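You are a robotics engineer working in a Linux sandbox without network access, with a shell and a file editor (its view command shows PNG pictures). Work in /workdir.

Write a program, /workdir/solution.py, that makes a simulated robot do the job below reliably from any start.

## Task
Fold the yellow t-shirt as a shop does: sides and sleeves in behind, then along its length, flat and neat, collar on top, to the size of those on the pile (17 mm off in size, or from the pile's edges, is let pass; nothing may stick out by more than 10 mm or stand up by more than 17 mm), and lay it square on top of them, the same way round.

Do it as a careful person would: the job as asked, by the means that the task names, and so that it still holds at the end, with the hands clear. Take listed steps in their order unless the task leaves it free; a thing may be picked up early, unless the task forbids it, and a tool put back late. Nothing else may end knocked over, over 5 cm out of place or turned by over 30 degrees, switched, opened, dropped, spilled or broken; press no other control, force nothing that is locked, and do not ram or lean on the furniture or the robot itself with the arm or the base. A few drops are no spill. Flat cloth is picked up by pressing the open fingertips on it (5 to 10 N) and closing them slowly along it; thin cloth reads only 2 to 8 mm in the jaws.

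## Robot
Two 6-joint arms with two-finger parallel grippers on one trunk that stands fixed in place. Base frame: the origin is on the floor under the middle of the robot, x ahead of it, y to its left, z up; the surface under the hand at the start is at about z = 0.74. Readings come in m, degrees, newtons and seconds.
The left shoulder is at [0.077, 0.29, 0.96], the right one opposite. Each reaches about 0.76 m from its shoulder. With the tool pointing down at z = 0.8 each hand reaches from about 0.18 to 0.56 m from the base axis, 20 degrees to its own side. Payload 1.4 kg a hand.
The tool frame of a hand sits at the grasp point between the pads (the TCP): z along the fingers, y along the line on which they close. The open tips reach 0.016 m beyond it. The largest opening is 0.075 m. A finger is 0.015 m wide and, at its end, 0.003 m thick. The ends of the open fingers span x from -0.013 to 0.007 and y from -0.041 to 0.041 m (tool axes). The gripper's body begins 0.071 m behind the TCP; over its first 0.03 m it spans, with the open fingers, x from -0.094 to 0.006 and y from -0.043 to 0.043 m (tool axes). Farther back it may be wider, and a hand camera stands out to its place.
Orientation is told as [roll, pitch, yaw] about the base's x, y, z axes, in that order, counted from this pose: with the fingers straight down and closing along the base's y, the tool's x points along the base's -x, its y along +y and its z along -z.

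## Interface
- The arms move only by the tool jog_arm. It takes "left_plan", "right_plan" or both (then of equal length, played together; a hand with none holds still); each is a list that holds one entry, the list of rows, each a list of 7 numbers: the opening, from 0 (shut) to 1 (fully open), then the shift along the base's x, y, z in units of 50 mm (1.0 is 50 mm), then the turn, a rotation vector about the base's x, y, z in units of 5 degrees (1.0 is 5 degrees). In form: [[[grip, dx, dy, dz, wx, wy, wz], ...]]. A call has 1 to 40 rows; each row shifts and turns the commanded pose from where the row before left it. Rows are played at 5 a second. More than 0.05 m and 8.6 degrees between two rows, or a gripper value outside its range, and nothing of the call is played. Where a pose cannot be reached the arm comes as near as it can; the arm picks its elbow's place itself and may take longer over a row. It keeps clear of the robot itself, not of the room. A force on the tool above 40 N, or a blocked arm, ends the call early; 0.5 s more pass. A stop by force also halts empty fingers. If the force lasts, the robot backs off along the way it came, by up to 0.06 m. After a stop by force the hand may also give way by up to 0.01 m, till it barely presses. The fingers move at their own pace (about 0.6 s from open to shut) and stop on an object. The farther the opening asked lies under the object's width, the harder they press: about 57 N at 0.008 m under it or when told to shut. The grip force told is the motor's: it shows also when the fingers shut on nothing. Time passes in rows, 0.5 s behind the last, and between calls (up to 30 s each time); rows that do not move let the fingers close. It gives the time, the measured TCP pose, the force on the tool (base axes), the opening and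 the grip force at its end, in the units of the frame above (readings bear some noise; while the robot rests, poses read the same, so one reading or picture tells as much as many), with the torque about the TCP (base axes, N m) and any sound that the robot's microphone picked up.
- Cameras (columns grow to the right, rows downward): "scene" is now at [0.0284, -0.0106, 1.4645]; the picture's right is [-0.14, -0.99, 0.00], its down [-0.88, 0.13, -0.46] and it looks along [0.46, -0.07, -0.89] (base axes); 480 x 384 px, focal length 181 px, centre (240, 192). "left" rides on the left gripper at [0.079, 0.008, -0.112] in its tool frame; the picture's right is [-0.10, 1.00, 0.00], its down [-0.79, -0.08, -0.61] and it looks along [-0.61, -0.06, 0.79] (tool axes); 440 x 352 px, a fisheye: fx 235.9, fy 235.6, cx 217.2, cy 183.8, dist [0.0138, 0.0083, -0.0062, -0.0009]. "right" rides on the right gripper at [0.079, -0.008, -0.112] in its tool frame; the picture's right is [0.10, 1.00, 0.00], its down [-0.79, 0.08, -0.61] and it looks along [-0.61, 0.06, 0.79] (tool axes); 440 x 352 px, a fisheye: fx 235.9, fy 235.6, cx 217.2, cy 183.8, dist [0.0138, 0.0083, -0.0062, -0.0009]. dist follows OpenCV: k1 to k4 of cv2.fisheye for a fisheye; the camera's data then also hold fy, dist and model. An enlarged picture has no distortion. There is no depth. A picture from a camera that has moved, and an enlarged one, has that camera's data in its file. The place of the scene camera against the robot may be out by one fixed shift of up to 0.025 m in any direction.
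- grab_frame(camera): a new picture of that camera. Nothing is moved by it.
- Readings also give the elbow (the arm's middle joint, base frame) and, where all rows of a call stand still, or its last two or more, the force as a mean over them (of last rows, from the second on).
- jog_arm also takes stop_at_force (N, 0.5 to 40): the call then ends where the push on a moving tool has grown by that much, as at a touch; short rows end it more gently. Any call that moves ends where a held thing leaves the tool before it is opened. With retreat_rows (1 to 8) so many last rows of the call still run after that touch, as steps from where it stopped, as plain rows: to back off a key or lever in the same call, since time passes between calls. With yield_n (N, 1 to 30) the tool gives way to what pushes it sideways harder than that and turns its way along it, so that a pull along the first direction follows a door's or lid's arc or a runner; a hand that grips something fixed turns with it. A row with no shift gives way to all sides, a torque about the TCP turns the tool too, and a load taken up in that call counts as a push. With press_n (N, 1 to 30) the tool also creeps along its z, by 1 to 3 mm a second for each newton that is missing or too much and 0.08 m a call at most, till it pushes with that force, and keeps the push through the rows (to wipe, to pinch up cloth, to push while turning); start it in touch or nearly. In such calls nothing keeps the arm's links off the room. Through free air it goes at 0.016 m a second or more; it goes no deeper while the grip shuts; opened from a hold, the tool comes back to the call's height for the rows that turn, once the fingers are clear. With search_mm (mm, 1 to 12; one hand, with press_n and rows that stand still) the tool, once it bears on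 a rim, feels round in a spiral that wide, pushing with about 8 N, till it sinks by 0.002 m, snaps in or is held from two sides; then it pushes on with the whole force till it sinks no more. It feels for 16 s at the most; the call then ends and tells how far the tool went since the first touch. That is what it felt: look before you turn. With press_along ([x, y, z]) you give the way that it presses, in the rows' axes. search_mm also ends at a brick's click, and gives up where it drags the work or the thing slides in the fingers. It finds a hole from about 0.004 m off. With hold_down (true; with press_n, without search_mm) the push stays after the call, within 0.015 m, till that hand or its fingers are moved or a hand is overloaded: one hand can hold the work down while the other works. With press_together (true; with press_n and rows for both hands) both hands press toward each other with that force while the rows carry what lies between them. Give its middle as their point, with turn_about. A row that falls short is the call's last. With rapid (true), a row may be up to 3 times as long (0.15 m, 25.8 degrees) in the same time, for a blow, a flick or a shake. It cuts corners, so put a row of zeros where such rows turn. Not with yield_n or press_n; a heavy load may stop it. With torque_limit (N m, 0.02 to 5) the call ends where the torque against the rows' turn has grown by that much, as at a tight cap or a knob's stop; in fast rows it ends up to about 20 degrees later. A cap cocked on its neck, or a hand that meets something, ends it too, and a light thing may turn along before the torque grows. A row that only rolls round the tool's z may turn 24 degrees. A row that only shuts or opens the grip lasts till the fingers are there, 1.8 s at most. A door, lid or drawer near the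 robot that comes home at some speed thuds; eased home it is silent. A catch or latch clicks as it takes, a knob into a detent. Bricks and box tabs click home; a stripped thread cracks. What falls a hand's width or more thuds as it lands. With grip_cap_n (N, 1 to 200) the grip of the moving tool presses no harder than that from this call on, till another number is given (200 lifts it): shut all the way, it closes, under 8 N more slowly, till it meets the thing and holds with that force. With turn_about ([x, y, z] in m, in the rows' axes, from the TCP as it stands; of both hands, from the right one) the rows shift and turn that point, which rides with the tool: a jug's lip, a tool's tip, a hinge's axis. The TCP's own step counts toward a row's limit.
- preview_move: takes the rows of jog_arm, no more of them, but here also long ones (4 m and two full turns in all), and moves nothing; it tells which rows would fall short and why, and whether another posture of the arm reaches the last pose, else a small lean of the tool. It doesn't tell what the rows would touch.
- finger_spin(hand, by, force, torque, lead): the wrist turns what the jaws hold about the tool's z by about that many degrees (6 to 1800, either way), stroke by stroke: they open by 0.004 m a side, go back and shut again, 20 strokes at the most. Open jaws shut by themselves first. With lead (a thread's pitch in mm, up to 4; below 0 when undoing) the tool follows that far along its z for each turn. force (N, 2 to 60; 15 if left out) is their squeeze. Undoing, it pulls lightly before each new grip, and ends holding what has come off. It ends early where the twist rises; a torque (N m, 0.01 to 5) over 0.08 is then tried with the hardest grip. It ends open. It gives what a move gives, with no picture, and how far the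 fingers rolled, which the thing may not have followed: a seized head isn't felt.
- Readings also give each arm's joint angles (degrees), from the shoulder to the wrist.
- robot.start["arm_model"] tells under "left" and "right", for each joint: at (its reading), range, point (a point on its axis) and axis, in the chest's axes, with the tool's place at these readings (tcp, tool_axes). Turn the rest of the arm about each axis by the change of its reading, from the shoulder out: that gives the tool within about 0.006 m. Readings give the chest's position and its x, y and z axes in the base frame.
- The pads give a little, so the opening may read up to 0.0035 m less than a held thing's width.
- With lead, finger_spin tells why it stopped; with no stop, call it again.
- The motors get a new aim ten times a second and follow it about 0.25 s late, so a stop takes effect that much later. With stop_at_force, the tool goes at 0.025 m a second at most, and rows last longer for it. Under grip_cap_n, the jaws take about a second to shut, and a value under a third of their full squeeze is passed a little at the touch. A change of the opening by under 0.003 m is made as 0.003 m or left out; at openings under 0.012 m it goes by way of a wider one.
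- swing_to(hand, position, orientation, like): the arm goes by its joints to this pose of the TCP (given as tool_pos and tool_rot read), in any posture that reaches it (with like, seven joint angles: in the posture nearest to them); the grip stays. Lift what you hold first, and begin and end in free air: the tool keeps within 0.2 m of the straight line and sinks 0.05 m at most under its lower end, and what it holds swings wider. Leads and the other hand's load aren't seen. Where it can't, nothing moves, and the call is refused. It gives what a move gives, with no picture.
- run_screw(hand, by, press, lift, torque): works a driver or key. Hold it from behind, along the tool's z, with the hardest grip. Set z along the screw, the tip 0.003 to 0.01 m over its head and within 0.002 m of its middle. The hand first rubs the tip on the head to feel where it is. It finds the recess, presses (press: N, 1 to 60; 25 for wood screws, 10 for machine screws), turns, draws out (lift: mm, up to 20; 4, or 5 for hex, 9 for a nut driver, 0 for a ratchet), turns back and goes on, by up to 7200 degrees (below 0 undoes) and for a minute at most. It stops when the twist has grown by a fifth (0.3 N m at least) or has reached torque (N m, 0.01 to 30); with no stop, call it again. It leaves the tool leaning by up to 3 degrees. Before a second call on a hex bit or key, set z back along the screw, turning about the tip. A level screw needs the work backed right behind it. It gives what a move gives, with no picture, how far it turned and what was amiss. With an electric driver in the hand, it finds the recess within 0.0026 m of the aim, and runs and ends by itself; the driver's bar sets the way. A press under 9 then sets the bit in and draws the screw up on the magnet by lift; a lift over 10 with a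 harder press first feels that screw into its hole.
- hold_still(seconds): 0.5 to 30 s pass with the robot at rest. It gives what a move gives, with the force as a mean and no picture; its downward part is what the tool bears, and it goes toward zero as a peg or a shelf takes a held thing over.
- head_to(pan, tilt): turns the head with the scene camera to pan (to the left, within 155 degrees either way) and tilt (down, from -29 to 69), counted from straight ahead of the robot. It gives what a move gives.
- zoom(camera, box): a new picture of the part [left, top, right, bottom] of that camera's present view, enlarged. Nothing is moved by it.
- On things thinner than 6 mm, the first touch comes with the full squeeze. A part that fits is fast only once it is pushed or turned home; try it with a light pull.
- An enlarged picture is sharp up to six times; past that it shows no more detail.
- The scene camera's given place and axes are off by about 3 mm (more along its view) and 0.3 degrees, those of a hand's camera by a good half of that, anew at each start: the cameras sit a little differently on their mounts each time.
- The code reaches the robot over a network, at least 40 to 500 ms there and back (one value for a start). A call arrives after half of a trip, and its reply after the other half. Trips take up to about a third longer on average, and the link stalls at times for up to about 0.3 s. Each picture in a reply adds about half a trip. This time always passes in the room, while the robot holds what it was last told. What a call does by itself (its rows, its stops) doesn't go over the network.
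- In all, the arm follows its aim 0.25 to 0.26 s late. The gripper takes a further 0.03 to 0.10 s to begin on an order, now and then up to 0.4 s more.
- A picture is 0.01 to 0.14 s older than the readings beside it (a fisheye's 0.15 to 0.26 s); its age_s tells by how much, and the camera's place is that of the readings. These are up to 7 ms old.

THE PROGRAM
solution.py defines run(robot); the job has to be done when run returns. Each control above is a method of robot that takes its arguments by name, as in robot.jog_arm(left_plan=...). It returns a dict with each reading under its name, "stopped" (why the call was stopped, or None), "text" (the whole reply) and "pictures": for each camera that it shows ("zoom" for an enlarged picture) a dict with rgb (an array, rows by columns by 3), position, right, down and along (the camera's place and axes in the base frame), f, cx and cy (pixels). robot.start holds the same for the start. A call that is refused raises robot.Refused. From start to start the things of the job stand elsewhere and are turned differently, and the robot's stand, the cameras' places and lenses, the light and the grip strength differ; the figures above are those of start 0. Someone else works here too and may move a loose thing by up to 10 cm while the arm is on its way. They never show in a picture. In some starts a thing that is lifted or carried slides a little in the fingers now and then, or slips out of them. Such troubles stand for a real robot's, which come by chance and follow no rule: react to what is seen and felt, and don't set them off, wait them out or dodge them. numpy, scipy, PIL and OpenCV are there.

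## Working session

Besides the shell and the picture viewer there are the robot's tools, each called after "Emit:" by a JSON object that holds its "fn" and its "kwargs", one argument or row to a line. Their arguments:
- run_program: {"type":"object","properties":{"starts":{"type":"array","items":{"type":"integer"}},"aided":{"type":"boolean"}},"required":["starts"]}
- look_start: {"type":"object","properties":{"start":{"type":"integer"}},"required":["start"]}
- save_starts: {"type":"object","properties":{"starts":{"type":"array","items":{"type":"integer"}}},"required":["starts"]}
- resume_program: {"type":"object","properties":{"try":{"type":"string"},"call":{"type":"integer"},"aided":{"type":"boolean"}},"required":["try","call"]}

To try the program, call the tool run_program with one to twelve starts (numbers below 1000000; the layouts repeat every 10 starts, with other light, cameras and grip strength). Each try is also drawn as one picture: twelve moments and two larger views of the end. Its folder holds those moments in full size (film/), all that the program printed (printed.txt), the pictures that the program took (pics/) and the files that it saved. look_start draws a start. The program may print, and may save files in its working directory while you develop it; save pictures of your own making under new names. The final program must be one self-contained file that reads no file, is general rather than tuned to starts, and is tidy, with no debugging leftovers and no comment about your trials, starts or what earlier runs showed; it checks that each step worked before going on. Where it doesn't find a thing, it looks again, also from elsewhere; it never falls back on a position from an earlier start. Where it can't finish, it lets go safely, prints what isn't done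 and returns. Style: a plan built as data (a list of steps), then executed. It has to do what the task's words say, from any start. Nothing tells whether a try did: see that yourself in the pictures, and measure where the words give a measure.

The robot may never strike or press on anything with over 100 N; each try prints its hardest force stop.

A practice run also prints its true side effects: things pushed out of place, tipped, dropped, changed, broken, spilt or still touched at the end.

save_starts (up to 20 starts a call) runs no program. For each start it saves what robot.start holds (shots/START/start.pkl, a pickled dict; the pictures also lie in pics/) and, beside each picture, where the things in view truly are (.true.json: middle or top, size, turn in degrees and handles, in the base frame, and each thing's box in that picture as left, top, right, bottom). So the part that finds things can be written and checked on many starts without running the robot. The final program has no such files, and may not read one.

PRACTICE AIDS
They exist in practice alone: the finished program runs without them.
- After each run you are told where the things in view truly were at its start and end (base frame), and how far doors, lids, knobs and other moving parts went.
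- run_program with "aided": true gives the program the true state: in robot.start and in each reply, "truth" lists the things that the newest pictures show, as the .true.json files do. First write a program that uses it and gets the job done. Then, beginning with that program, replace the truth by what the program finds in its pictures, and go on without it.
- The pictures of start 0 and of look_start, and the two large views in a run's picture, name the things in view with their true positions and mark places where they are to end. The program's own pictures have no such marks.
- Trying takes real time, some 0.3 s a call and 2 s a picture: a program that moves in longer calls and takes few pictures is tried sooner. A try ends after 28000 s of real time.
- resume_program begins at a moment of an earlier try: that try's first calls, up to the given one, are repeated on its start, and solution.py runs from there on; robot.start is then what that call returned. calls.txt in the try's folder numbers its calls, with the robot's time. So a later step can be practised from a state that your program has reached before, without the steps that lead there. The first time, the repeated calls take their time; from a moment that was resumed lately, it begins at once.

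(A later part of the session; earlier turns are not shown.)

```bash
cd /workdir; cat dev/parts/f_job.py
```

```text
# ---------------------------------------------------------------------------------------------
# The job

PILE_TOP = TABLE + 0.045
BOARD_HALF, BOARD_GYRATION = 0.11, 0.09
K = dict(hem_u=0.022, gap=dict(left=0.05, right=0.045), hem_inset=0.036, sleeve=(0.352, 0.176), side_roll=(0, 0), side_allow=(0.008, 0.02),
         side_z=0.014, side_arc=0.8, side_extra=0.01, taper=0.012,
         phi=40, phi_end=40, end_u=0.402, end_side=0.03, end_roll=8, end_z=0.022, end_pitch=34, end_dip=7, end_gap=0.052, end_arc=0.75, hem_at=0.44, end_pull=0.008,
         lay_inset=0.03, lay_side=0.028, lay_pitch=32, lay_bite=0.028, lay_z=0.034, lay_high=0.04, lay_mid=0.022, lay_roll=35,
         lay_dip=6, lay_pull=0.004, lay_gap=0.05,
         out=[(0, 0, 1), (0, 0, 1), (0, 0, 1), (0.012, 0, 0.9), (0.024, 0.003, 0.7), (0.034, 0.015, 0.5), (0.038, 0.06, 0.3)])


class Grip(NamedTuple):
    """A pinch: the inner finger stays near its spot while the outer one closes in from a heading."""
    spot: np.ndarray
    outwards: float
    yaw: float
    pitch: float = 0.0
    dip: float = 0.0        # how far the jaws tilt, so that the outer finger stands lower
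    gap: float = 0.045
    push: float = 6.0

    @property
    def roll_sign(self):
        """The sign of a roll that leans the wrist away from the outer finger."""
        return np.sign(wrapped(self.outwards - self.yaw))

    def pose(self, gap, z):
        out, up = max(gap / 2, 0.002) * unit(self.dip)
        return Pose(*self.spot + out * unit(self.outwards), z + up, self.yaw, self.pitch, -self.roll_sign * self.dip, gap, self.push)

    def firmer(self):
        return self._replace(spot=self.spot - 0.004 * unit(self.outwards), gap=self.gap + 0.008, push=self.push + 1)


class Job:
    """What is known of the shirt and the pile, and what can be done with them."""

    def __init__(self, robot):
        self.body = Body(robot)
        self.shirt = self.pile = None
        self.hoped = None       # the shirt as it will be if the fold that is under way comes off
        self.home = None        # the pile as it stood, while it is away from there
        self.laid = False

    # Looking

    def look_at_shirt(self):
        shirts = [shirt for shirt in (self.hoped, self.shirt) if shirt]
        if self.laid:
            _, outline = self.body.survey(deep_yellow, PILE_TOP + 0.022)
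        else:
            _, outline = self.body.survey(yellow, TABLE + (0.003, 0.006, 0.009, 0.018)[len(shirts[0].creases)])
        likelier = min(shirts, key=lambda shirt: abs(len(shirt.samples()) * 1e-4 - outline.area))
        self.shirt, _ = likelier.placed(outline, 30 if "end" in likelier.creases else 60).fitted(outline)
        self.hoped = None
        return self.shirt

    def look_at_pile(self):
        _, outline = self.body.survey(*((deep_yellow, PILE_TOP + 0.022) if self.laid else (green, PILE_TOP)))
        guess = Shirt(np.zeros(2), self.pile.axis if self.pile else 0.0, {"left": (0.09, 0.09), "right": (0.09, 0.09), "end": (MIDDLE, MIDDLE)})
        self.pile, _ = guess.placed(outline, 30 if self.laid else 80).fitted(outline)
        return self.pile

    def find_things(self):
        """Find the flat shirt, whose pattern also gives the camera's true height, and the pile."""
        picture, outline = self.body.survey(yellow, TABLE + 0.003)
        self.shirt, rise = Shirt(np.zeros(2), 0.0).placed(outline, 180).fitted(outline, picture["position"])
        self.body.camera_rise += rise
        self.look_at_shirt()
        self.look_at_pile()

    # Handling cloth

    def rub(self, paths):
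        """Lead shut hands along paths with their tips pressed lightly on the shirt."""
        self.body.hover({hand: path[0] for hand, path in paths.items()}, self.shirt.outline, 0.025 + 3 * (self.shirt.outline.level - TABLE))
        waypoints = {}
        for hand, path in paths.items():
            first, last = path[0].but(push=0), path[-1].but(push=0)
            waypoints[hand] = [first.moved(up=0.016), first.moved(up=0.007), first, *path, path[-1], last, last.moved(up=0.02), last.moved(up=0.06)]
        self.body.move(waypoints)

    def pinch(self, grips, z=TABLE + 0.002):
        """Pinch up the cloth; a hand that misses tries again. Returns the poses in which the hands hold it."""
        body = self.body
        body.hover({hand: grip.pose(grip.gap, z) for hand, grip in grips.items()}, self.shirt.outline,
                   0.03 + 0.002 * max(grip.pitch for grip in grips.values()))
        empty = grips
        for _ in range(3):
            waypoints = {}
            for hand, grip in empty.items():
                opened, shut = grip.pose(grip.gap, z), grip.pose(0, z)
                touching = opened.but(push=0)
                waypoints[hand] = [*(touching.moved(up=up) for up in (0.03, 0.016, 0.008, 0.002)), *between(touching, opened, 3),
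                                   *between(opened, shut, 6), shut, shut]
            body.move(waypoints)
            empty = {hand: grip.firmer() for hand, grip in empty.items() if not body.holds(hand)}
            if not empty:
                return {hand: Pose(*body.tip(hand)[:2], z + 0.002, *body.pose(hand)[3:6]) for hand in grips}
            body.move({hand: [body.pose(hand).but(push=0).moved(up=0.025), grip.pose(grip.gap, z + 0.025).but(push=0)]
                       for hand, grip in empty.items()})
        raise Trouble(f"the {' and '.join(empty)} hand caught no cloth")

    def carry(self, paths):
        """Carry pinched cloth along paths. If that goes wrong, take back what is still held."""
        body = self.body
        try:
            body.move(paths)
            if not all(map(body.holds, paths)):
                raise Trouble("the cloth slipped from a hand")
        except Trouble:
            reached = np.argmin(sum(np.linalg.norm(np.array(path)[:, :3] - body.tip(hand), axis=1) for hand, path in paths.items()))
            if any(map(body.holds, paths)):
                body.move({hand: [pose.moved(up=0 if body.holds(hand) else 0.03) for pose in path[reached::-1]] for hand, path in paths.items()})
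            raise

    def let_go(self, away):
        """Open the jaws a little and draw the fingers out along the cloth."""
        waypoints = {}
        for hand, heading in away.items():
            pose = self.body.pose(hand).but(gap=0.018)
            waypoints[hand] = [pose.moved(out * unit(heading), up).but(roll=roll * pose.roll) for out, up, roll in K["out"]]
        self.body.move(waypoints)

    def clear_hands(self):
        """Open the jaws where they are and take the hands out of the way."""
        poses = {hand: self.body.pose(hand) for hand in HANDS}
        self.body.move({hand: [pose.but(gap=max(pose.gap, 0.018), push=0)] * 3 for hand, pose in poses.items()})
        self.body.park()

    def recover(self):
        """After a trouble, clear the hands and see how things lie now."""
        self.clear_hands()
        if self.shirt and self.pile:
            before = np.array([self.shirt.middle, self.pile.middle])
            after = np.array([self.look_at_shirt().middle, (self.pile if self.laid else self.look_at_pile()).middle])
            self.body.wary = np.abs(after - before).max() > 0.008

    # Steps

    def slide(self, centre, heading, holds, via=None, stretch=0.0):
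        """Slide and turn the shirt under shut hands. A hold is (u, v, first yaw, last yaw, pitch)."""
        body, start = self.body, self.shirt
        twist = heading - start.axis if len(holds) > 1 else 0.0
        lag, share = 7 * np.clip(twist / 30, -1, 1), min(1, abs(twist) / 60)
        goal = body.place(*centre)
        stops = [[*start.middle, 0], [*goal, twist + lag], [*goal, twist]]
        if via and share == 1:
            stops.insert(1, [*body.place(*via), 0.45 * twist])
        states = [np.array(stops[0])]
        for a, b in zip(np.array(stops), np.array(stops[1:])):
            count = 1 + int(max(np.linalg.norm((b - a)[:2]) / 0.025, abs(b - a)[2] / 6.5))
            states += list(np.linspace(a, b, count + 1)[1:])
        level = TABLE + (0.012 if "end" in start.creases else 0.003)
        paths = {}
        for hand, (u, v, first, last, pitch) in holds.items():
            arm = start.at(u, v + start.across(u)) - start.middle
            paths[hand] = [Pose(*(state[:2] + turn("z", np.radians(state[2]))[:2, :2] @ arm * (1 + stretch * min(k, 2) / 2)),
                                level, last + share * (first - last) * (1 - k / (len(states) - 1)), pitch, push=3.0)
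                           for k, state in enumerate(states)]
        self.rub(paths)
        self.shirt = replace(start, heading=start.heading + twist, centre=start.centre + goal - start.middle)
        self.look_at_shirt()

    def smooth(self):
        """Stroke out a ruck, along the side that has become the shorter."""
        shirt = self.shirt
        u, v = shirt.local(shirt.outline.points).T
        sign = min(1, -1, key=lambda sign: np.ptp(u[np.abs(sign * v - 0.12) < 0.02]))
        paths = {}
        for hand, u in ("left", 0.345), ("right", 0.085):
            pose = Pose(*shirt.at(u, 0.11 * sign), TABLE + 0.003, -60 * HANDS[hand], push=3.0)
            paths[hand] = [pose, *between(pose, pose.moved(0.025 * HANDS[hand] * unit(shirt.heading)), 6)]
        self.rub(paths)
        self.look_at_shirt()

    def crease(self):
        """Where a side's crease belongs, at the hem and at the shoulder. The hem is folded narrower, as it spreads later."""
        return (self.pile.width + K["side_extra"] - np.array([K["taper"], 0])) / 2

    def fold_side(self, side):
        """Fold a side with its sleeve over onto the back; the right hand takes the hem, the left the sleeve."""
        shirt, sign = self.shirt, HANDS[side]
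        if side in shirt.creases:
            raise Trouble(f"the {side} side cannot be folded again")
        outwards = shirt.heading + 90 * sign
        spots = {"right": (K["hem_u"], BODY_HALF - K["hem_inset"]), "left": K["sleeve"]}
        places = {hand: shirt.at(u, sign * v) for hand, (u, v) in spots.items()}
        places["right"] = shirt.outline.inset(places["right"], shirt.heading + 180, K["hem_u"])
        places["right"] = shirt.outline.inset(places["right"], outwards, K["hem_inset"])
        grips = {hand: Grip(place, outwards, shirt.heading - 90 - 90 * HANDS[hand], gap=K["gap"][hand])
                 for hand, place in places.items()}
        held = self.pinch(grips)
        crease = self.crease()
        for other in shirt.creases.values():
            crease += np.clip(crease - other, -0.008, 0.008)
        self.hoped = replace(shirt, creases={**shirt.creases, side: crease})
        inwards = outwards + 180 + sign * heading_of([SHOULDER, crease[1] - crease[0]])
        paths = {}
        for i, (hand, (u, v)) in enumerate(spots.items()):
            travel = 2 * (v - self.hoped.half_width(side, u)) - K["side_allow"][i]
            end = held[hand].moved(travel * unit(inwards)).but(
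                z=TABLE + K["side_z"] + 0.004 * (i + (i + 1) * len(shirt.creases)), roll=grips[hand].roll_sign * K["side_roll"][i])
            paths[hand] = arc(held[hand], end, K["side_arc"] * travel / 2, K.get("side_rows", 12))
        self.carry(paths)
        self.let_go({hand: inwards for hand in grips})
        self.look_at_shirt()

    def fold_length(self):
        """Fold the shoulders, which lie towards the robot, over to the hem; the collar comes to lie on top."""
        shirt = self.shirt
        if "end" in shirt.creases:
            raise Trouble("the shirt cannot be folded along its length again")
        grips = {}
        for hand, side in ("left", "right"), ("right", "left"):
            sign = HANDS[hand]
            spot = shirt.at(K["end_u"], HANDS[side] * (shirt.half_width(side, K["end_u"]) - K["end_side"]))
            heading = shirt.axis - sign * K["phi"]
            grips[hand] = Grip(shirt.outline.inset(spot, shirt.axis - 90 * sign, K["end_side"]), heading,
                               wrapped(heading + 90 * sign), K["end_pitch"], K["end_dip"], K["end_gap"])
        held = self.pinch(grips, TABLE + 0.004)
        shirt = self.shirt = shirt.followed(self.body.close_up(yellow, shirt.outline.level, shirt.samples())[1], 0.2)
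        axis, crease = shirt.axis - 180, K["hem_at"] / 2
        self.hoped = replace(shirt, heading=shirt.heading - 180,
                             creases={"left": shirt.creases["right"], "right": shirt.creases["left"], "end": (crease, crease)})
        paths = {}
        for hand, pose in held.items():
            sign = HANDS[hand]
            travel = 2 * (shirt.at(crease, shirt.across(crease)) - pose.xy) @ unit(axis)
            end = Pose(*pose.xy + travel * unit(axis) + K["end_pull"] * sign * unit(axis + 90), TABLE + K["end_z"],
                       axis - sign * (90 - K["phi_end"]), K["end_pitch"], -sign * K["end_roll"])
            paths[hand] = [pose.moved(up=0.008), *arc(pose.moved(up=0.015), end, K["end_arc"] * travel / 2, 18)]
        self.carry(paths)
        self.let_go({hand: axis + sign * K["phi_end"] for hand, sign in HANDS.items()})
        self.look_at_shirt()

    def station(self, goal):
        """The middle and the heading of the pile at a goal (x, y, heading), or with no goal where it first stood."""
        return (self.body.place(*goal[:2]), goal[2]) if goal else (self.home.middle, self.home.axis)

    def push_pile(self, goal=None):
        """Push the pile's board by a long edge with the open right hand, along an arc towards a goal. A long way takes two arcs."""
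        pile = self.look_at_pile()
        self.home = self.home or pile
        middle, heading = self.station(goal)
        side = np.sign((middle - pile.middle) @ unit(pile.axis + 90))
        course, length = heading_of(side * (middle - pile.middle)) - 90, np.linalg.norm(middle - pile.middle)
        if length > 0.26:
            course, length = course + (pile.axis - heading) / 4, length / 2
        lever = np.clip(BOARD_GYRATION ** 2 * np.radians(2 * (course - pile.axis)) / length, -0.07, 0.07)
        twist = np.degrees(lever * length / BOARD_GYRATION ** 2)
        length *= unit(course) @ unit(pile.axis + twist / 2)

        def fingers(part, clear=0.0):
            now = pile.axis + part * twist
            way = side * length * part * np.sinc(part * twist / 360) / np.sinc(twist / 360) * unit(pile.axis + part * twist / 2 + 90)
            xy = pile.middle + way + side * (lever * unit(now) - (BOARD_HALF + 0.007 + clear) * unit(now + 90))
            return self.body.arms["right"].level(Pose(*xy, TABLE + 0.003, now - 90 * side, -10, gap=0.06), 2 if self.laid else 20)

        before = fingers(0, 0.025)
        self.body.hover({"right": before}, None if self.laid else pile.outline, 0.1, learn=False)
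        path = [fingers(part) for part in np.linspace(0, 1, 3 + int(length / 0.012))]
        self.body.move({"right": [*(before.moved(up=up) for up in (0.03, 0.015, 0.006, 0)), fingers(0, 0.016), fingers(0, 0.008),
                                  *path, path[-1], fingers(1, 0.02), fingers(1, 0.025).moved(up=0.1)]})
        self.pile = replace(pile, heading=pile.heading + twist)
        self.look_at_pile()

    def lay_on_pile(self):
        """Pull the packet by its fold up over the pile's far edge, and along until it lies square on top."""
        if self.laid:
            raise Trouble("the shirt cannot be laid again")
        pile, shirt = self.look_at_pile(), self.look_at_shirt()
        outwards = shirt.axis + 180
        grips = {}
        for hand, sign in HANDS.items():
            u = shirt.end(sign * 0.07) + K["lay_inset"]
            spot = shirt.at(u, sign * (shirt.half_width(hand, u) - K["lay_side"]))
            spot = shirt.outline.inset(shirt.outline.inset(spot, outwards, K["lay_inset"]), shirt.axis + 90 * sign, K["lay_side"])
            grips[hand] = Grip(spot, outwards, shirt.axis - 90 * sign, K["lay_pitch"], K["lay_dip"], K["lay_gap"])
        paths = {}
        for hand, pose in self.pinch(grips, TABLE + 0.004).items():
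            sign = HANDS[hand]
            across = (pose.xy - shirt.middle) @ unit(shirt.axis + 90) + K["lay_pull"] * sign
            last = Pose(*pile.middle + (K["lay_bite"] - shirt.length / 2) * unit(pile.axis) + across * unit(pile.axis + 90),
                        PILE_TOP + K["lay_z"], pile.axis - 90 * sign, K["lay_pitch"], K["lay_roll"] * sign)
            rim = last.moved((pile.length - K["lay_bite"]) * unit(pile.axis), K["lay_high"]).but(roll=20 * sign)
            short = last.moved(0.03 * unit(pile.axis), K["lay_mid"])
            raised = pose.towards(rim, 0.4).but(z=rim.z - 0.02)
            paths[hand] = [pose.moved(up=0.01), *between(pose.moved(up=0.02), raised, 4), *between(raised, rim, 3),
                           *between(rim, short, 15), *between(short, last, 4)]
        self.carry(paths)
        self.laid = True
        self.let_go({hand: pile.axis + 180 for hand in HANDS})
        self.look_at_shirt()

    # Checks: each tells what is still wrong, if anything

    def not_found(self):
        if not (self.shirt and self.pile):
            return "the shirt and the pile are not both found"
        if max(self.shirt.misfit(), self.pile.misfit()) > 0.005:
            return "the shirt or the pile does not look as it should"

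    def not_slid(self, centre, heading, **_):
        if np.linalg.norm(self.shirt.middle - self.body.place(*centre)) > 0.03 or abs(self.shirt.axis - heading) > 9:
            return "the shirt does not lie where it is needed"

    def not_smooth(self):
        if self.shirt.misfit() > 0.003:
            return "the shirt is rucked"

    def side_not_folded(self, side):
        if side not in self.shirt.creases:
            return f"the {side} side is not folded"
        if np.abs(self.shirt.creases[side] - self.crease()).max() > 0.018 or self.shirt.misfit() > 0.004:
            return f"the {side} side is folded askew"

    def length_not_folded(self):
        if "end" not in self.shirt.creases:
            return "the shirt is not folded along its length"
        if abs(self.shirt.length - self.pile.length) > 0.025 or self.shirt.misfit() > 0.005:
            return "the shirt is folded askew along its length"

    def not_pushed(self, goal=None):
        if goal or self.home:
            middle, heading = self.station(goal)
            if np.linalg.norm(self.pile.middle - middle) > 0.035 or abs(self.pile.axis - heading) > 15:
                return "the pile does not stand where it should"

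    def not_laid(self):
        if not self.laid:
            return "the shirt is not on the pile"
        if np.linalg.norm(self.shirt.middle - self.pile.middle) > 0.017:
            return "the shirt does not lie square on the pile"


# ---------------------------------------------------------------------------------------------
# The plan

class Step(NamedTuple):
    what: str
    action: Callable
    fault: Callable
    settings: dict = {}


PLAN = [
    Step("find the shirt and the pile", Job.find_things, Job.not_found),
    Step("turn the shirt across the table", Job.slide, Job.not_slid,
         dict(centre=(0.47, 0.07), heading=90, via=(0.465, 0.12), holds={"left": (0.3, 0.11, -55, 35, 0), "right": (0.09, -0.1, -30, 60, 0)})),
    Step("smooth the shirt", Job.smooth, Job.not_smooth),
    Step("fold the near side in", Job.fold_side, Job.side_not_folded, dict(side="left")),
    Step("draw the shirt nearer", Job.slide, Job.not_slid,
         dict(centre=(0.335, 0.06), heading=90, holds={"left": (0.405, 0.03, -90, -90, 0), "right": (0.04, 0.05, 90, 90, 0)})),
    Step("fold the far side in", Job.fold_side, Job.side_not_folded, dict(side="right")),
    Step("turn the collar towards the robot", Job.slide, Job.not_slid,
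         dict(centre=(0.445, 0.0), heading=180, via=(0.4, 0.05), stretch=0.015, holds={"left": (0.41, 0, -115, -80, 20), "right": (0.055, 0, 0, 70, 0)})),
    Step("fold the shoulders over to the hem", Job.fold_length, Job.length_not_folded),
    Step("make room for the pile", Job.slide, Job.not_slid,
         dict(centre=(0.665, -0.005), heading=10, stretch=0.07, holds={"left": (0.31, 0.062, -75, -75, 32), "right": (0.31, -0.062, 78, 78, 32)})),
    Step("push the pile in front of the shirt", Job.push_pile, Job.not_pushed, dict(goal=(0.378, -0.056, 10))),
    Step("pull the shirt onto the pile", Job.lay_on_pile, Job.not_laid),
    Step("push the pile back into its place", Job.push_pile, Job.not_pushed),
]
TRIES = 4


def carry_out(job, step):
    """Do a step until its check finds no fault. Returns the fault that remains, if any."""
    job.body.wary = True
    for _ in range(TRIES):
        if not step.fault(job, **step.settings):
            break
        try:
            step.action(job, **step.settings)
        except Trouble as trouble:
            print(f"While trying to {step.what}: {trouble}.")
            job.recover()
    return step.fault(job, **step.settings)


def run(robot):
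    job = Job(robot)
    left = list(PLAN)
    try:
        while left:
            fault = carry_out(job, left[0])
            if fault:
                print(f"Giving up: {fault}.")
                if not carry_out(job, PLAN[-1]) and job.home:
                    left.remove(PLAN[-1])
                break
            left.pop(0)
    except Trouble as trouble:
        print(f"Giving up: {trouble}.")
    print("Not done: " + "; ".join(step.what for step in left) if left else "The shirt lies folded on the pile.")
```

```bash
cd /workdir; cat dev/parts/c_see.py dev/parts/d_cal.py
```

```text
# ---------------------------------------------------------------------------------------------
# Pictures

def yellow(r, g, b):
    """Above zero where a pixel shows the yellow shirt; it pales in bright light."""
    return np.minimum((0.34 + 0.0015 * np.maximum(g, 75)) * g - b, np.minimum(r - 0.92 * g, g - 0.45 * r)) - 2


def deep_yellow(r, g, b):
    """Like yellow, but strict enough to leave out the wooden board under the pile."""
    return yellow(r, g, b + 0.08 * g)


def green(r, g, b):
    """Above zero where a pixel shows the top shirt of the pile."""
    return np.minimum(0.8 * g - r, 0.8 * g - b) - 2


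def pixels_of(picture, points):
    """Where points appear in a picture without distortion."""
    rays = points - picture["position"]
    depth = rays @ picture["along"]
    return np.stack([picture["cx"] + picture["f"] * (rays @ picture["right"]) / depth,
                     picture["cy"] + picture["f"] * (rays @ picture["down"]) / depth], axis=-1)


def rays_of(picture, pixels):
    """Directions in which a fisheye camera sees pixels."""
    plane = (pixels + 0.5 - [picture["cx"], picture["cy"]]) / [picture["f"], picture["fy"]]
    radius = angle = np.linalg.norm(plane, axis=1) + 1e-9
    for _ in range(5):
        angle = radius / np.polyval([*picture["dist"][::-1], 1], angle ** 2)
    local = np.column_stack([plane * (np.sin(angle) / radius)[:, None], np.cos(angle)])
    return local @ np.array([picture["right"], picture["down"], picture["along"]])


def score_of(rgb, colour):
    return colour(*cv2.split(cv2.GaussianBlur(rgb.astype(np.float32), (0, 0), 0.7)))


def largest_patches(mask, count=1):
    """The largest connected patches of a mask, with their holes filled."""
    mask = cv2.medianBlur(mask.astype(np.uint8), 5)
    contours, _ = cv2.findContours(mask, cv2.RETR_EXTERNAL, cv2.CHAIN_APPROX_NONE)
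    patches = np.zeros_like(mask)
    for contour in sorted(contours, key=cv2.contourArea)[-count:]:
        cv2.drawContours(patches, [contour], 0, 1, cv2.FILLED)
    return patches


def border_of(patch):
    """The points (column, row) between the pixels of a patch and those beside it."""
    across = np.argwhere(patch[:, 1:] != patch[:, :-1])[:, ::-1] + [0.5, 0]
    down = np.argwhere(patch[1:] != patch[:-1])[:, ::-1] + [0, 0.5]
    return np.vstack([across, down])


class Outline:
    """The largest patch of a colour in a scene picture, seen from above on a level plane."""

    def __init__(self, picture, colour, low, high, level, cell):
        self.low, self.level, self.cell, self.colour = np.array(low), level, cell, colour
        x, y = np.meshgrid(np.arange(low[0], high[0], cell), np.arange(low[1], high[1], cell))
        pixels = (pixels_of(picture, np.dstack([x, y, np.full_like(x, level)])) - 0.5).astype(np.float32)
        self.rgb = cv2.remap(picture["rgb"], pixels, None, cv2.INTER_LINEAR)
        self.patch = largest_patches(score_of(self.rgb, colour) > 0)
        self.area = self.patch.sum() * cell ** 2
        self.points = self.low + cell * border_of(self.patch)
        inside, outside = (cv2.distanceTransform(m, cv2.DIST_L2, cv2.DIST_MASK_PRECISE)
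                           for m in (self.patch, 1 - self.patch))
        self.field = cell * (outside - inside + self.patch - 0.5)

    def distance(self, points):
        """How far points lie outside the patch."""
        return map_coordinates(self.field, ((points - self.low) / self.cell).T[::-1], order=1, mode="nearest")

    def inset(self, point, heading, depth):
        """A point moved along a heading so that the edge lies that deep ahead of it."""
        ways = np.arange(-0.02, depth + 0.03, 0.0005)
        beyond = np.flatnonzero(self.distance(point + ways[:, None] * unit(heading)) > 0)
        return point + (ways[beyond[0]] - depth) * unit(heading) if len(beyond) else point


# ---------------------------------------------------------------------------------------------
# The shirts

HALF_PATTERN = np.array([(0, 0.1665), (0.264, 0.167), (0.2485, 0.205), (0.338, 0.26), (0.346, 0.255), (0.409, 0.141),
                         (0.441, 0.064), (0.452, 0.053), (0.439, 0.033), (0.4345, 0.0)])
PATTERN = np.vstack([HALF_PATTERN, HALF_PATTERN[-2::-1] * [1, -1]])
BODY_HALF, SHOULDER, COLLAR = 0.1665, 0.43, 0.452
MIDDLE = COLLAR / 2


def outside_polygon(polygon, points):
    """How far points lie outside a polygon."""
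    edges = np.roll(polygon, -1, axis=0) - polygon
    rays = points[:, None] - polygon
    along = np.clip((rays * edges).sum(2) / (edges * edges).sum(1), 0, 1)
    distance = np.linalg.norm(rays - along[..., None] * edges, axis=2).min(1)
    spans = (rays[..., 1] < 0) != (rays[..., 1] < edges[:, 1])
    before = (rays[..., 1] * edges[:, 0] - rays[..., 0] * edges[:, 1]) * edges[:, 1] > 0
    return np.where((spans & before).sum(1) % 2, -distance, distance)


def best_fit(misses, guess):
    """The values near a guess that make most misses small; large misses count less and less."""
    for scale in np.geomspace(0.02, 0.002, 12):
        miss = misses(guess)
        slope = np.array([misses(guess + step) - miss for step in 1e-4 * np.eye(len(guess))]) / 1e-4
        trusted = slope / (1 + (miss / scale) ** 2)
        guess = guess - np.linalg.solve(trusted @ slope.T + 0.2 * np.eye(len(guess)), trusted @ miss)
    return guess


@dataclass
class Shirt:
    """Where a shirt lies, and where its creases are.

    The creases "left" and "right" hold their distance from the middle line at the hem and at the
    shoulder; the crease "end" holds its u at the left and at the right. The hem lies at the u by
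    which the cloth has crept together.
    """
    centre: np.ndarray
    heading: float
    creases: dict = field(default_factory=dict)
    outline: Outline = None
    hem: float = 0.0

    def at(self, u, v):
        return self.centre + (u - MIDDLE) * unit(self.heading) + v * unit(self.heading + 90)

    def local(self, points):
        return (points - self.centre) @ np.array([unit(self.heading), unit(self.heading + 90)]).T + [MIDDLE, 0]

    def half_width(self, side, u):
        hem, shoulder = self.creases.get(side, (BODY_HALF, BODY_HALF))
        return hem + (shoulder - hem) * u / SHOULDER

    def end(self, v):
        left, right = self.creases.get("end", (self.hem, self.hem))
        return (left + right) / 2 + (left - right) * v / 0.19

    def across(self, u):
        """The v of the middle between the two side creases."""
        return (self.half_width("left", u) - self.half_width("right", u)) / 2 if len(self.creases) > 1 else 0.0

    @property
    def axis(self):
        """The heading of the line midway between the sides."""
        return self.heading + heading_of([SHOULDER, self.across(SHOULDER) - self.across(0)])

    @property
    def length(self):
        return COLLAR - self.end(0)

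    @property
    def width(self):
        return sum(self.half_width(side, COLLAR - self.length / 2) for side in HANDS)

    @property
    def middle(self):
        u = COLLAR - self.length / 2
        return self.at(u, self.across(u))

    def distance(self, points):
        """How far points lie outside the shirt as it should look with these creases."""
        local = self.local(points)
        u, v = local.T
        distances = [outside_polygon(PATTERN, local), self.end(v) - u]
        distances += [sign * v - self.half_width(side, u) for side, sign in HANDS.items() if side in self.creases]
        return np.max(distances, axis=0)

    def samples(self):
        """Points of the shirt, one for each square centimetre."""
        grid = self.centre + np.mgrid[-0.36:0.36:0.01, -0.36:0.36:0.01].reshape(2, -1).T
        return grid[self.distance(grid) < 0]

    def misfit(self):
        """How far the outline that was seen lies from the one that these creases give, on average."""
        return np.abs(self.distance(self.outline.points)).mean()

    def placed(self, outline, span):
        """This shirt, laid roughly on an outline and turned by up to span degrees."""
        u, v = self.local(self.samples()).mean(0)
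        weight = outline.low + outline.cell * np.argwhere(outline.patch).mean(0)[::-1]
        points = outline.points[::max(1, len(outline.points) // 100)]
        shirts = [replace(self, heading=self.heading + twist) for twist in range(-span, span + 1, 5)]
        shirts = [replace(shirt, centre=shirt.centre + weight - shirt.at(u, v)) for shirt in shirts]
        return min(shirts, key=lambda shirt: np.abs(shirt.distance(points)).mean())

    def fitted(self, outline, camera=None):
        """This shirt, moved onto an outline. With the camera's place, also how much higher that truly is."""
        points = outline.points[::max(1, len(outline.points) // 300)]

        def shirt(x):
            return Shirt(x[:2], 100 * x[2], dict(zip(self.creases, x[5:].reshape(-1, 2))), outline, x[4] if self.creases else 0.0)

        def misses(x):
            seen = points if camera is None else points + (points - camera[:2]) * x[3] / (camera[2] - outline.level)
            return np.r_[shirt(x).distance(seen), 0.2 * (x - guess)[4:]]

        guess = np.r_[self.centre, self.heading / 100, 0, self.hem, np.ravel(list(self.creases.values()))]
        best = best_fit(misses, guess)
        return shirt(best), best[3]

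    def followed(self, outline, below):
        """This shirt, moved as a whole onto the part of an outline that lies below some u."""
        points = outline.points[self.local(outline.points)[:, 0] < below]
        if len(points) < 200:
            raise Trouble("too little of the shirt is to be seen")

        def shirt(x):
            return replace(self, centre=x[:2], heading=100 * x[2], outline=outline)

        return shirt(best_fit(lambda x: shirt(x).distance(points[::5]), np.r_[self.centre, self.heading / 100]))


# ---------------------------------------------------------------------------------------------
# Hand and eye

class Calibration:
    """A running estimate of where the scene camera sees the robot's origin, and of the arms' joint errors.

    All places are kept as the scene camera sees them. Each sighting lays what a hand camera sees
    of a shirt's edge onto that edge as the scene camera saw it.
    """
    CAMERA_SPREAD = 0.013
    JOINT_SPREAD = np.radians([0.6, 0.6, 0.8, 2.0, 2.0, 2.0])
    POSE_SPREAD = np.r_[[0.0025] * 3, np.radians([0.7] * 3)]
    JOINTS = {"left": slice(2, 8), "right": slice(8, 14)}

    def __init__(self, arms):
        self.arms = arms
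        self.state = np.zeros(14)
        self.spread = np.diag(np.r_[[self.CAMERA_SPREAD] * 2, self.JOINT_SPREAD, self.JOINT_SPREAD] ** 2)

    @property
    def origin(self):
        return self.state[:2]

    @staticmethod
    def edge_rays(picture, colour, tip, attitude):
        """Rays to the edges of a colour that border on neither the fingers nor the picture's rim."""
        pixels = border_of(largest_patches(score_of(picture["rgb"], colour) > 0, 3))
        rays = rays_of(picture, pixels)
        light = picture["rgb"].max(2)
        dark = (cv2.GaussianBlur(light, (0, 0), 1) < 0.3 * np.percentile(light, 80)).astype(np.uint8)
        by_dark = cv2.dilate(dark, np.ones((7, 7), np.uint8))[tuple(pixels.astype(int).T[::-1])] > 0
        by_fingers = rays @ np.cross(tip - 0.01 * attitude[:, 2] - picture["position"], attitude[:, 1]) > 0
        by_rim = rays @ picture["along"] < 0.5
        return rays[~(by_dark & (by_fingers | by_rim))]

    def sight(self, arm, readings, picture, outline, learn):
        """Whether a hand camera's picture fits an outline. If so, it may refine the estimate."""
        tip, attitude = arm.read(readings)
        model = np.zeros((6, 14))
        model[:2, :2] = np.eye(2)
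        model[:, self.JOINTS[arm.name]] = arm.forward(arm.inverse(tip, attitude)[0])[2]
        expected = model @ self.state
        doubt = model @ self.spread @ model.T + np.diag(self.POSE_SPREAD ** 2)
        weight = np.linalg.inv(doubt)

        def landings(error, rays):
            spin = Rotation.from_rotvec(error[3:]).as_matrix()
            eye, rays = tip + error[:3] + spin @ (picture["position"] - tip), rays @ spin.T
            way = (outline.level - eye[2]) / np.minimum(rays[:, 2], -0.05)
            return eye[:2] + rays[:, :2] * way[:, None], way

        rays = self.edge_rays(picture, outline.colour, tip, attitude)
        points, way = landings(expected, rays)
        near = np.flatnonzero((way < 0.33) & (np.abs(outline.distance(points)) < 0.05))
        if len(near) < 60:
            return False
        near = near[::max(1, len(near) // 250)]
        rays, blur = rays[near], 0.0007 + 0.04 * way[near] ** 2
        rounding = np.clip(outline.level - TABLE, 0, 0.012)
        run = rays[:, :2] / np.minimum(rays[:, 2:], -0.3)

        def misses(error):
            """A slanting ray grazes a rounded edge, and so lands farther out."""
            points = landings(error, rays)[0]
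            slant = (outline.distance(points + 0.004 * run) - outline.distance(points - 0.004 * run)) / 0.008
            return (outline.distance(points) - rounding * (np.hypot(1, slant) - 1)) / blur

        error = expected
        for scale in np.geomspace(15, 1.5, 14):
            miss = misses(error)
            slope = np.array([misses(error + step) - misses(error - step) for step in 5e-4 * np.eye(6)]).T / 1e-3
            trust = min(1, 25 / len(miss)) * (1.5 / scale) / (1 + (miss / scale) ** 2)
            sharpness = weight + slope.T @ (slope * trust[:, None])
            error = error - np.linalg.solve(sharpness, slope.T @ (trust * miss) + weight @ (error - expected))
        self.fit = np.mean(np.abs(misses(error)) < 2.5), (error - expected) @ weight @ (error - expected)
        if self.fit[0] < 0.45 or self.fit[1] > 40:
            return False
        self.last = expected, error, np.sqrt(np.diag(np.linalg.inv(sharpness)))
        if not learn:
            return True
        gain = self.spread @ model.T @ weight
        self.state = self.state + gain @ (error - expected)
        self.spread = self.spread - gain @ (doubt - np.linalg.inv(sharpness)) @ gain.T
        arm.leftover = error - model @ self.state
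        for name, each in self.arms.items():
            each.origin, each.joint_error = self.origin, self.state[self.JOINTS[name]]
        return True
```

```bash
cd /workdir; cat dev/parts/e_body.py; cat dev/devrun.py; cat dev/fitview.py; cat dev/mont.py; ls runs/034_start1040
```

```text
# ---------------------------------------------------------------------------------------------
# The robot

class Body:
    """The robot's moves and looks."""
    VIEWS = (0, 58), (-20, 58), (20, 58), (0, 45)
    TABLE_TOP = (0.12, -0.68), (0.95, 0.62)

    def __init__(self, robot):
        self.robot, self.readings = robot, robot.start
        self.arms = {name: Arm(name, robot.start) for name in HANDS}
        self.calibration = Calibration(self.arms)
        self.camera_rise = 0.0
        self.view = None
        self.wary = True        # whether a thing may have been moved since the scene camera saw it

    def pose(self, hand):
        return self.arms[hand].pose

    def tip(self, hand):
        return self.arms[hand].tip(self.readings)

    def holds(self, hand):
        """Whether there is cloth in a hand's shut jaws."""
        if self.readings[hand + "_grasp_force"] < 8:
            self.readings = self.robot.hold_still(seconds=0.5)
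        return self.readings[hand + "_opening"] > 0.0008

    def place(self, x, y):
        """A place given from the robot's origin."""
        return self.calibration.origin + [x, y]

    def rows(self, waypoints):
        """The jog rows that lead the hands through their waypoints together; each leg takes one row or more."""
        paths = {hand: [] for hand in waypoints}
        for leg in zip(*waypoints.values()):
            ends = dict(zip(waypoints, leg))
            starts = {hand: path[-1] if path else self.pose(hand) for hand, path in paths.items()}
            changes = [np.subtract(ends[hand], starts[hand]) for hand in ends]
            count = int(max(max(np.linalg.norm(c[:3]) / 0.045, np.linalg.norm(c[3:6]) / 7.5) for c in changes)) + 1
            for hand, path in paths.items():
                path += between(starts[hand], ends[hand], count)
        plans = {hand: [] for hand in waypoints}
        for poses in zip(*paths.values()):
            rows = {hand: self.arms[hand].row(pose) for hand, pose in zip(paths, poses)}
            parts = int(max(max(np.linalg.norm(r[1:4]) / 0.98, np.linalg.norm(r[4:]) / 1.7) for r in rows.values())) + 1
            for hand, row in rows.items():
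                plans[hand] += [[float(row[0]), *map(float, row[1:] / parts)]] * parts
        return plans

    def move(self, waypoints):
        try:
            plans = self.rows(waypoints)
            for first in range(0, max(map(len, plans.values())), 40):
                self.readings = self.robot.jog_arm(
                    **{hand + "_plan": [plan[first:first + 40]] for hand, plan in plans.items()})
                if self.readings["stopped"] or "out of reach" in self.readings["text"]:
                    raise Trouble(f"a move ended early ({self.readings['stopped'] or 'out of reach'})")
        except (Trouble, self.robot.Refused) as trouble:
            for arm in self.arms.values():
                arm.restart(self.readings)
            raise Trouble(trouble) from None

    def park(self):
        """Take both hands up and out to the sides, where they hide nothing."""
        waypoints = {}
        for hand, sign in HANDS.items():
            now, rest = self.pose(hand), Pose(0.2, 0.52 * sign, 0.92)
            if np.linalg.norm(now.xy - rest.xy) > 0.01:
                raised = now.but(z=max(now.z, 0.86), push=0)
                waypoints[hand] = [raised, raised.but(z=max(now.z, 0.88), roll=0), rest]
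        if waypoints:
            self.move(waypoints)

    def hover(self, poses, outline, height, learn=True):
        """Bring the hands to rest over their poses and sight the outline from there."""
        self.move({hand: [pose.but(z=0.88, push=0), *[pose.but(push=0).moved(up=height)] * 3] for hand, pose in poses.items()})
        for hand in poses:
            arm = self.arms[hand]
            if np.linalg.norm(self.tip(hand) - arm.pose[:3]) > 0.012:
                arm.restart(self.readings)
            if outline:
                picture = self.robot.grab_frame(camera=hand)["pictures"][hand]
                if not self.calibration.sight(arm, self.readings, picture, outline, learn) and self.wary:
                    raise Trouble(f"the {hand} hand does not find the shirt where it was seen")

    def scene(self, reply, name):
        picture = reply["pictures"][name]
        return {**picture, "position": np.add(picture["position"], [0, 0, self.camera_rise])}

    def close_up(self, colour, level, points):
        """An enlarged scene picture round some points, and the outline of a colour in it."""
        low, high = points.min(0), points.max(0)
        corners = [[x, y, level] for x in (low[0], high[0]) for y in (low[1], high[1])]
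        pixels = pixels_of(self.wide, np.array(corners))
        box = np.r_[pixels.min(0) - 12, pixels.max(0) + 12].clip(0, [480, 384] * 2)
        picture = self.scene(self.robot.zoom(camera="scene", box=box.tolist()), "zoom")
        return picture, Outline(picture, colour, low - 0.07, high + 0.07, level, 0.001)

    def survey(self, colour, level):
        """A close-up of the largest patch of a colour on the table, with the hands out of the way."""
        self.park()
        for view in self.VIEWS:
            if view != self.view:
                self.robot.head_to(pan=view[0], tilt=view[1])
                self.view = view
            self.wide = self.scene(self.robot.grab_frame(camera="scene"), "scene")
            rough = Outline(self.wide, colour, *self.TABLE_TOP, level, 0.004)
            if rough.area > 0.015:
                return self.close_up(colour, level, rough.points)
        raise Trouble(f"nothing {colour.__name__.replace('_', ' ')} is to be seen on the table")


import os,re,time,pickle,shutil,copy,traceback,numpy as np,cv2
import core
from core import *
np.set_printoptions(precision=1,suppress=True,linewidth=200)
LOG=None
def log(*a):
    global LOG
    if LOG is None: LOG=open('log.txt','w')
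    print(*a,file=LOG,flush=True)
def number(): return int(re.search(r'start(\d+)',os.getcwd()).group(1))
def mm(x): return np.round(np.array(x,float)*1000,1)
class Proxy:
    def __init__(s,r,n=0): s.r=r;s.start=r.start;s.Refused=r.Refused;s.n=n;s.tag='';s.t0=time.time();s.job=None;s.truth=None;s.k=0;s.T={}
    def __getattr__(s,name):
        def call(**k):
            import sys
            s.n+=1;r=getattr(s.r,name)(**k)
            for t in r.get('truth') or []:
                s.T[t['name'].split()[-2]]=t
                if 'yellow' in t['name']: s.truth=t
            if name=='jog_arm':
                f=sys._getframe(2).f_code.co_name
                if f in('carry','rub','move'): f=sys._getframe(3).f_code.co_name
                for h in HANDS:
                    if h+'_plan' in k and (f!='park' or r['stopped']):
                        a=s.job.body.arms[h]
                        log(f"  {s.n:3d} {f[:10]:10s} t={r['time_s']:.0f} w={time.time()-s.t0:.0f} {h[0]} p={np.round(np.array(a.pose[:3])*1000).astype(int)} o={np.round(a.pose[3:6]).astype(int)} err={mm(a.tip(r)-a.pose[:3])} F={np.array(r[h+'_ft_force'])} op={r[h+'_opening']*1000:.1f} gf={r[h+'_grasp_force']:.0f}"+(f" STOP={r['stopped']}" if r['stopped'] else ''))
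                ex=[l for l in r['text'].split('\n') if l and not re.match(r'(stops so|time_s|left_|right_|chest|head|left joints|right joints)',l)]
                if ex: log('     ',ex)
            for c,p in (r.get('pictures') or {}).items():
                if c=='zoom' and s.tag.startswith('s10') and s.truth: log(f'  {s.n:3d} TRUE',onpile(s.T))
                if c!='scene':
                    nm=f'{s.tag}_{s.n:03d}_{c}'
                    cv2.imwrite(nm+'.png',p['rgb'][...,::-1])
                    if c=='zoom': p={**p,'position':np.add(p['position'],[0,0,s.job.body.camera_rise])}
                    pickle.dump((p,r.get('truth'),{k:v for k,v in s.job.body.readings.items() if k not in('pictures','text')}),open(nm+'.pkl','wb'))
            return r
        return call
def describe(s):
    d=s.distance(s.outline.points)
    return f"m={mm(s.middle)} h={s.heading:.1f} ax={s.axis:.1f} "+' '.join(f'{k}={mm(v)}' for k,v in s.creases.items())+f" W={s.width*1000:.0f} L={s.length*1000:.0f} res={np.abs(d).mean()*1000:.1f} out={d.max()*1000:.1f} in={d.min()*1000:.1f}"
def instrument(job,px):
    for name in('look_at_shirt','look_at_pile'):
        def f(*a,old=getattr(job,name),name=name,**k):
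            s=old(*a,**k);log(f'  {px.n:3d} {name[8:]}',describe(s),*(['top',px.truth['top_z']] if px.truth else []));return s
        setattr(job,name,f)
    cal=job.body.calibration
    def sight(arm,*a,old=cal.sight,**k):
        ok=old(arm,*a,**k);u=np.r_[[1000]*3,[57.3]*3]
        log(f'  {px.n:3d} sight',arm.name[0],ok,np.round(getattr(cal,'fit',0),2),*(('innov',(cal.last[1]-cal.last[0])*u,'sd',cal.last[2]*u) if ok else ()));return ok
    cal.sight=sight
def save(job,px,i):
    b=job.body
    st=dict(job={k:v for k,v in job.__dict__.items() if k!='body' and not callable(v)},body={k:v for k,v in b.__dict__.items() if k not in('robot','calibration','readings','move') and not callable(v)},
            cal={k:v for k,v in b.calibration.__dict__.items() if not callable(v)},n=px.n)
    pickle.dump(st,open(f'state_{i}.pkl','wb'));log(f'== state {i} saved at call {px.n}')
def begin(robot,state=None):
    shutil.copy('/workdir/dev/core.py','core_used.py')
    px=Proxy(robot);job=Job(px);px.job=job
    if state:
        st=pickle.load(open(state,'rb'))
        job.__dict__.update(st['job']);job.body.__dict__.update(st['body']);job.body.calibration.__dict__.update(st['cal']);px.n=st['n']
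    instrument(job,px)
    return job,px
def steps(job,px,first,last,go_on=False):
    core.print=lambda *a:(log('PRINT',*a),print(*a))
    for i,st in list(enumerate(core.PLAN))[first:last]:
        px.tag=f's{i}';log('##',i,st.what)
        try: fault=carry_out(job,st._replace(fault=lenient(st) if go_on else st.fault))
        except Trouble as e: fault=f'(raised) {e}'
        if fault:
            log('FAULT',fault);print('FAULT',i,fault)
            try: px.zoom(camera='scene',box=[120,80,400,304])
            except Exception: pass
            return False
        save(job,px,i)
        if px.truth and i in(5,7,8,10,11): log('TRUTH',i,skew(px.truth),onpile(px.T) if i>9 else '')
    return True
def lenient(st):
    def f(job,**k):
        r=st.fault(job,**k)
        if r and ('askew' in r or 'square' in r): log('IGNORED',r);return None
        return r
    return f
def closeups(job,px,names=('let_go',)):
    for name in names:
        def f(*a,old=getattr(job,name),name=name,**k):
            t=px.tag;px.tag=t+name[0]
            for h in HANDS: px.grab_frame(camera=h)
            px.zoom(camera='scene',box=[130,90,390,298])
            px.tag=t;return old(*a,**k)
        setattr(job,name,f)
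def ticket():
    import fcntl
    with open('/workdir/dev/ticket','a+') as f:
        fcntl.flock(f,fcntl.LOCK_EX);f.seek(0);n=f.read().split().count(str(number()));f.write(f'{number()}\n')
    return n
def filmed(job,px,fn,cuts,box=[150,70,410,278],hands=HANDS):
    body=job.body;old=body.move
    def move(w,*a,**k):
        import sys
        n=len(list(w.values())[0])
        if fn not in(sys._getframe(1).f_code.co_name,sys._getframe(2).f_code.co_name) or n<=max(cuts): return old(w,*a,**k)
        for i,j in zip([0]+cuts,cuts+[n]):
            old({h:p[i:j] for h,p in w.items()},*a,**k)
            t=px.tag;px.tag=t+'f'
            for h in hands: px.grab_frame(camera=h)
            px.zoom(camera='scene',box=box);px.tag=t
    body.move=move

def skew(t):
    c=np.array(t['own_corners'])[:,:2];n=np.array(t['neck'][:2]);C=np.array(t['corners'])[:,:2]
    hem=c[:2].mean(0);d=c[1]-c[0];w=np.linalg.norm(d);d/=w
    return f"hemspread={w*1000:.0f} neck-hem lateral={(n-hem)@d*1000:.0f} along={(n-hem)@np.array([-d[1],d[0]])*1000:.0f} sides={np.round(np.linalg.norm(C-np.roll(C,1,0),axis=1)*1000)} top={t['top_z']}"

def onpile(T):
    g=T['green'];h=g['yaw']+90;A=np.array([unit(h),unit(h+90)]);c=np.array(g['centre'][:2])
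    f=lambda p:np.round((np.array(p)[...,:2]-c)@A.T*1000).astype(int).tolist()
    y=T['yellow']
    return f"green={np.round(c*1000)} h={h:.0f} blue={f(T['blue']['centre'])} yellow={f(y['centre'])} box={f(y['corners'])} hem={f(y['own_corners'][:2])} neck={f(y['neck'])} top={y['top_z']}"
# fitview.py run_dir:state ... : ortho of the last outline with the fitted model
import sys,glob,pickle;sys.path.insert(0,'/workdir/dev')
from core import *
o=dict(c=3,s=1.0,w=.6,h=.6,k=0,m=1);ims=[]
for a in sys.argv[1:]:
    if a[1]=='=': o[a[0]]=float(a[2:]);continue
    for f in sorted(glob.glob(a)):
        st=pickle.load(open(f,'rb'));S=st['job']['pile' if o['k'] else 'shirt'];O=S.outline
        c=(O.points.min(0)+O.points.max(0))/2;r=.001/o['s']
        X,Y=np.meshgrid(np.arange(c[0]+o['h']/2,c[0]-o['h']/2,-r),np.arange(c[1]+o['w']/2,c[1]-o['w']/2,-r),indexing='ij')
        im=cv2.remap(O.rgb,((X-O.low[0])/O.cell).astype('f4'),((Y-O.low[1])/O.cell).astype('f4'),cv2.INTER_CUBIC)[...,::-1].copy()
        if o['m']:
            d=S.distance(np.c_[X[::2,::2].ravel(),Y[::2,::2].ravel()]).reshape(X[::2,::2].shape)
            im[::2,::2][np.abs(d)<r]=(0,0,255)
        t=f.split('/');lab=t[-2].split('start')[-1]+' '+t[-1][:-4]
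        cv2.putText(im,lab,(4,16),0,0.55,(0,0,0),3);cv2.putText(im,lab,(4,16),0,0.55,(255,255,255),1);ims.append(im)
cols=int(o['c']);h=max(i.shape[0] for i in ims);w=max(i.shape[1] for i in ims)
M=np.zeros((-(-len(ims)//cols)*h,cols*w,3),np.uint8)
for k,im in enumerate(ims): M[k//cols*h:k//cols*h+im.shape[0],k%cols*w:k%cols*w+im.shape[1]]=im
cv2.imwrite('/workdir/dev/m.png',M);print(M.shape)
import sys,glob,cv2,numpy as np,os
args=sys.argv[1:]
cols=3;sc=1.0
fs=[]
for a in args:
    if a.startswith('c='): cols=int(a[2:])
    elif a.startswith('s='): sc=float(a[2:])
    else: fs+=sorted(glob.glob(a))
ims=[]
for f in fs:
    im=cv2.imread(f)
    im=cv2.resize(im,None,fx=sc,fy=sc,interpolation=cv2.INTER_AREA if sc<1 else cv2.INTER_CUBIC)
    t=f.split('/');lab=(t[-2].split('start')[-1]+' ' if len(t)>1 else '')+t[-1][:-4]
    cv2.putText(im,lab,(4,14),0,0.5,(0,0,0),3);cv2.putText(im,lab,(4,14),0,0.5,(255,255,255),1)
    ims.append(im)
h=max(i.shape[0] for i in ims);w=max(i.shape[1] for i in ims)
rows=-(-len(ims)//cols)
M=np.zeros((rows*h,cols*w,3),np.uint8)
for k,im in enumerate(ims):
    M[k//cols*h:k//cols*h+im.shape[0],k%cols*w:k%cols*w+im.shape[1]]=im
cv2.imwrite('/workdir/dev/m.png',M)
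print(len(ims),M.shape)
calls.txt
core_used.py
film
film.png
log.txt
pics
printed.txt
s0_004_zoom.pkl
s0_004_zoom.png
s0_006_zoom.pkl
s0_006_zoom.png
s0_008_zoom.pkl
s0_008_zoom.png
s10_096_zoom.pkl
s10_096_zoom.png
s10_098_zoom.pkl
s10_098_zoom.png
s10_100_left.pkl
s10_100_left.png
s10_101_right.pkl
s10_101_right.png
s10_124_zoom.pkl
s10_124_zoom.png
s10f_104_left.pkl
s10f_104_left.png
s10f_105_zoom.pkl
s10f_105_zoom.png
s10f_107_left.pkl
s10f_107_left.png
s10f_108_zoom.pkl
s10f_108_zoom.png
s10f_110_left.pkl
s10f_110_left.png
s10f_111_zoom.pkl
s10f_111_zoom.png
s10f_113_left.pkl
s10f_113_left.png
s10f_114_zoom.pkl
s10f_114_zoom.png
s10f_116_left.pkl
s10f_116_left.png
s10f_117_zoom.pkl
s10f_117_zoom.png
s10l_118_left.pkl
s10l_118_left.png
s10l_119_right.pkl
s10l_119_right.png
s10l_120_zoom.pkl
s10l_120_zoom.png
s10z_126_left.pkl
s10z_126_left.png
s10z_127_right.pkl
s10z_127_right.png
s11_130_zoom.pkl
s11_130_zoom.png
s11_135_zoom.pkl
s11_135_zoom.png
s11_137_zoom.pkl
s11_137_zoom.png
s11_142_zoom.pkl
s11_142_zoom.png
s1_010_left.pkl
s1_010_left.png
s1_011_right.pkl
s1_011_right.png
s1_015_zoom.pkl
s1_015_zoom.png
s3_017_right.pkl
s3_017_right.png
s3_018_left.pkl
s3_018_left.png
s3_024_zoom.pkl
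s3_024_zoom.png
s4_026_left.pkl
s4_026_left.png
s4_027_right.pkl
s4_027_right.png
s4_031_zoom.pkl
s4_031_zoom.png
s5_033_right.pkl
s5_033_right.png
s5_034_left.pkl
s5_034_left.png
s5_040_zoom.pkl
s5_040_zoom.png
s6_042_left.pkl
s6_042_left.png
s6_043_right.pkl
s6_043_right.png
s6_047_zoom.pkl
s6_047_zoom.png
s7_049_left.pkl
s7_049_left.png
s7_050_right.pkl
s7_050_right.png
s7_055_zoom.pkl
s7_055_zoom.png
s7_057_zoom.pkl
s7_057_zoom.png
s7_059_left.pkl
s7_059_left.png
s7_060_right.pkl
s7_060_right.png
s7_063_zoom.pkl
s7_063_zoom.png
s7_071_zoom.pkl
s7_071_zoom.png
s7l_065_left.pkl
s7l_065_left.png
s7l_066_right.pkl
s7l_066_right.png
s7l_067_zoom.pkl
s7l_067_zoom.png
s8_073_left.pkl
s8_073_left.png
s8_074_right.pkl
s8_074_right.png
s8_078_zoom.pkl
s8_078_zoom.png
s9_080_zoom.pkl
s9_080_zoom.png
s9_082_right.pkl
s9_082_right.png
s9_086_zoom.pkl
s9_086_zoom.png
s9_088_zoom.pkl
s9_088_zoom.png
s9_090_right.pkl
s9_090_right.png
s9_094_zoom.pkl
s9_094_zoom.png
solution.py
state_0.pkl
state_1.pkl
state_10.pkl
state_11.pkl
state_2.pkl
state_3.pkl
state_4.pkl
state_5.pkl
state_6.pkl
state_7.pkl
state_8.pkl
state_9.pkl
```

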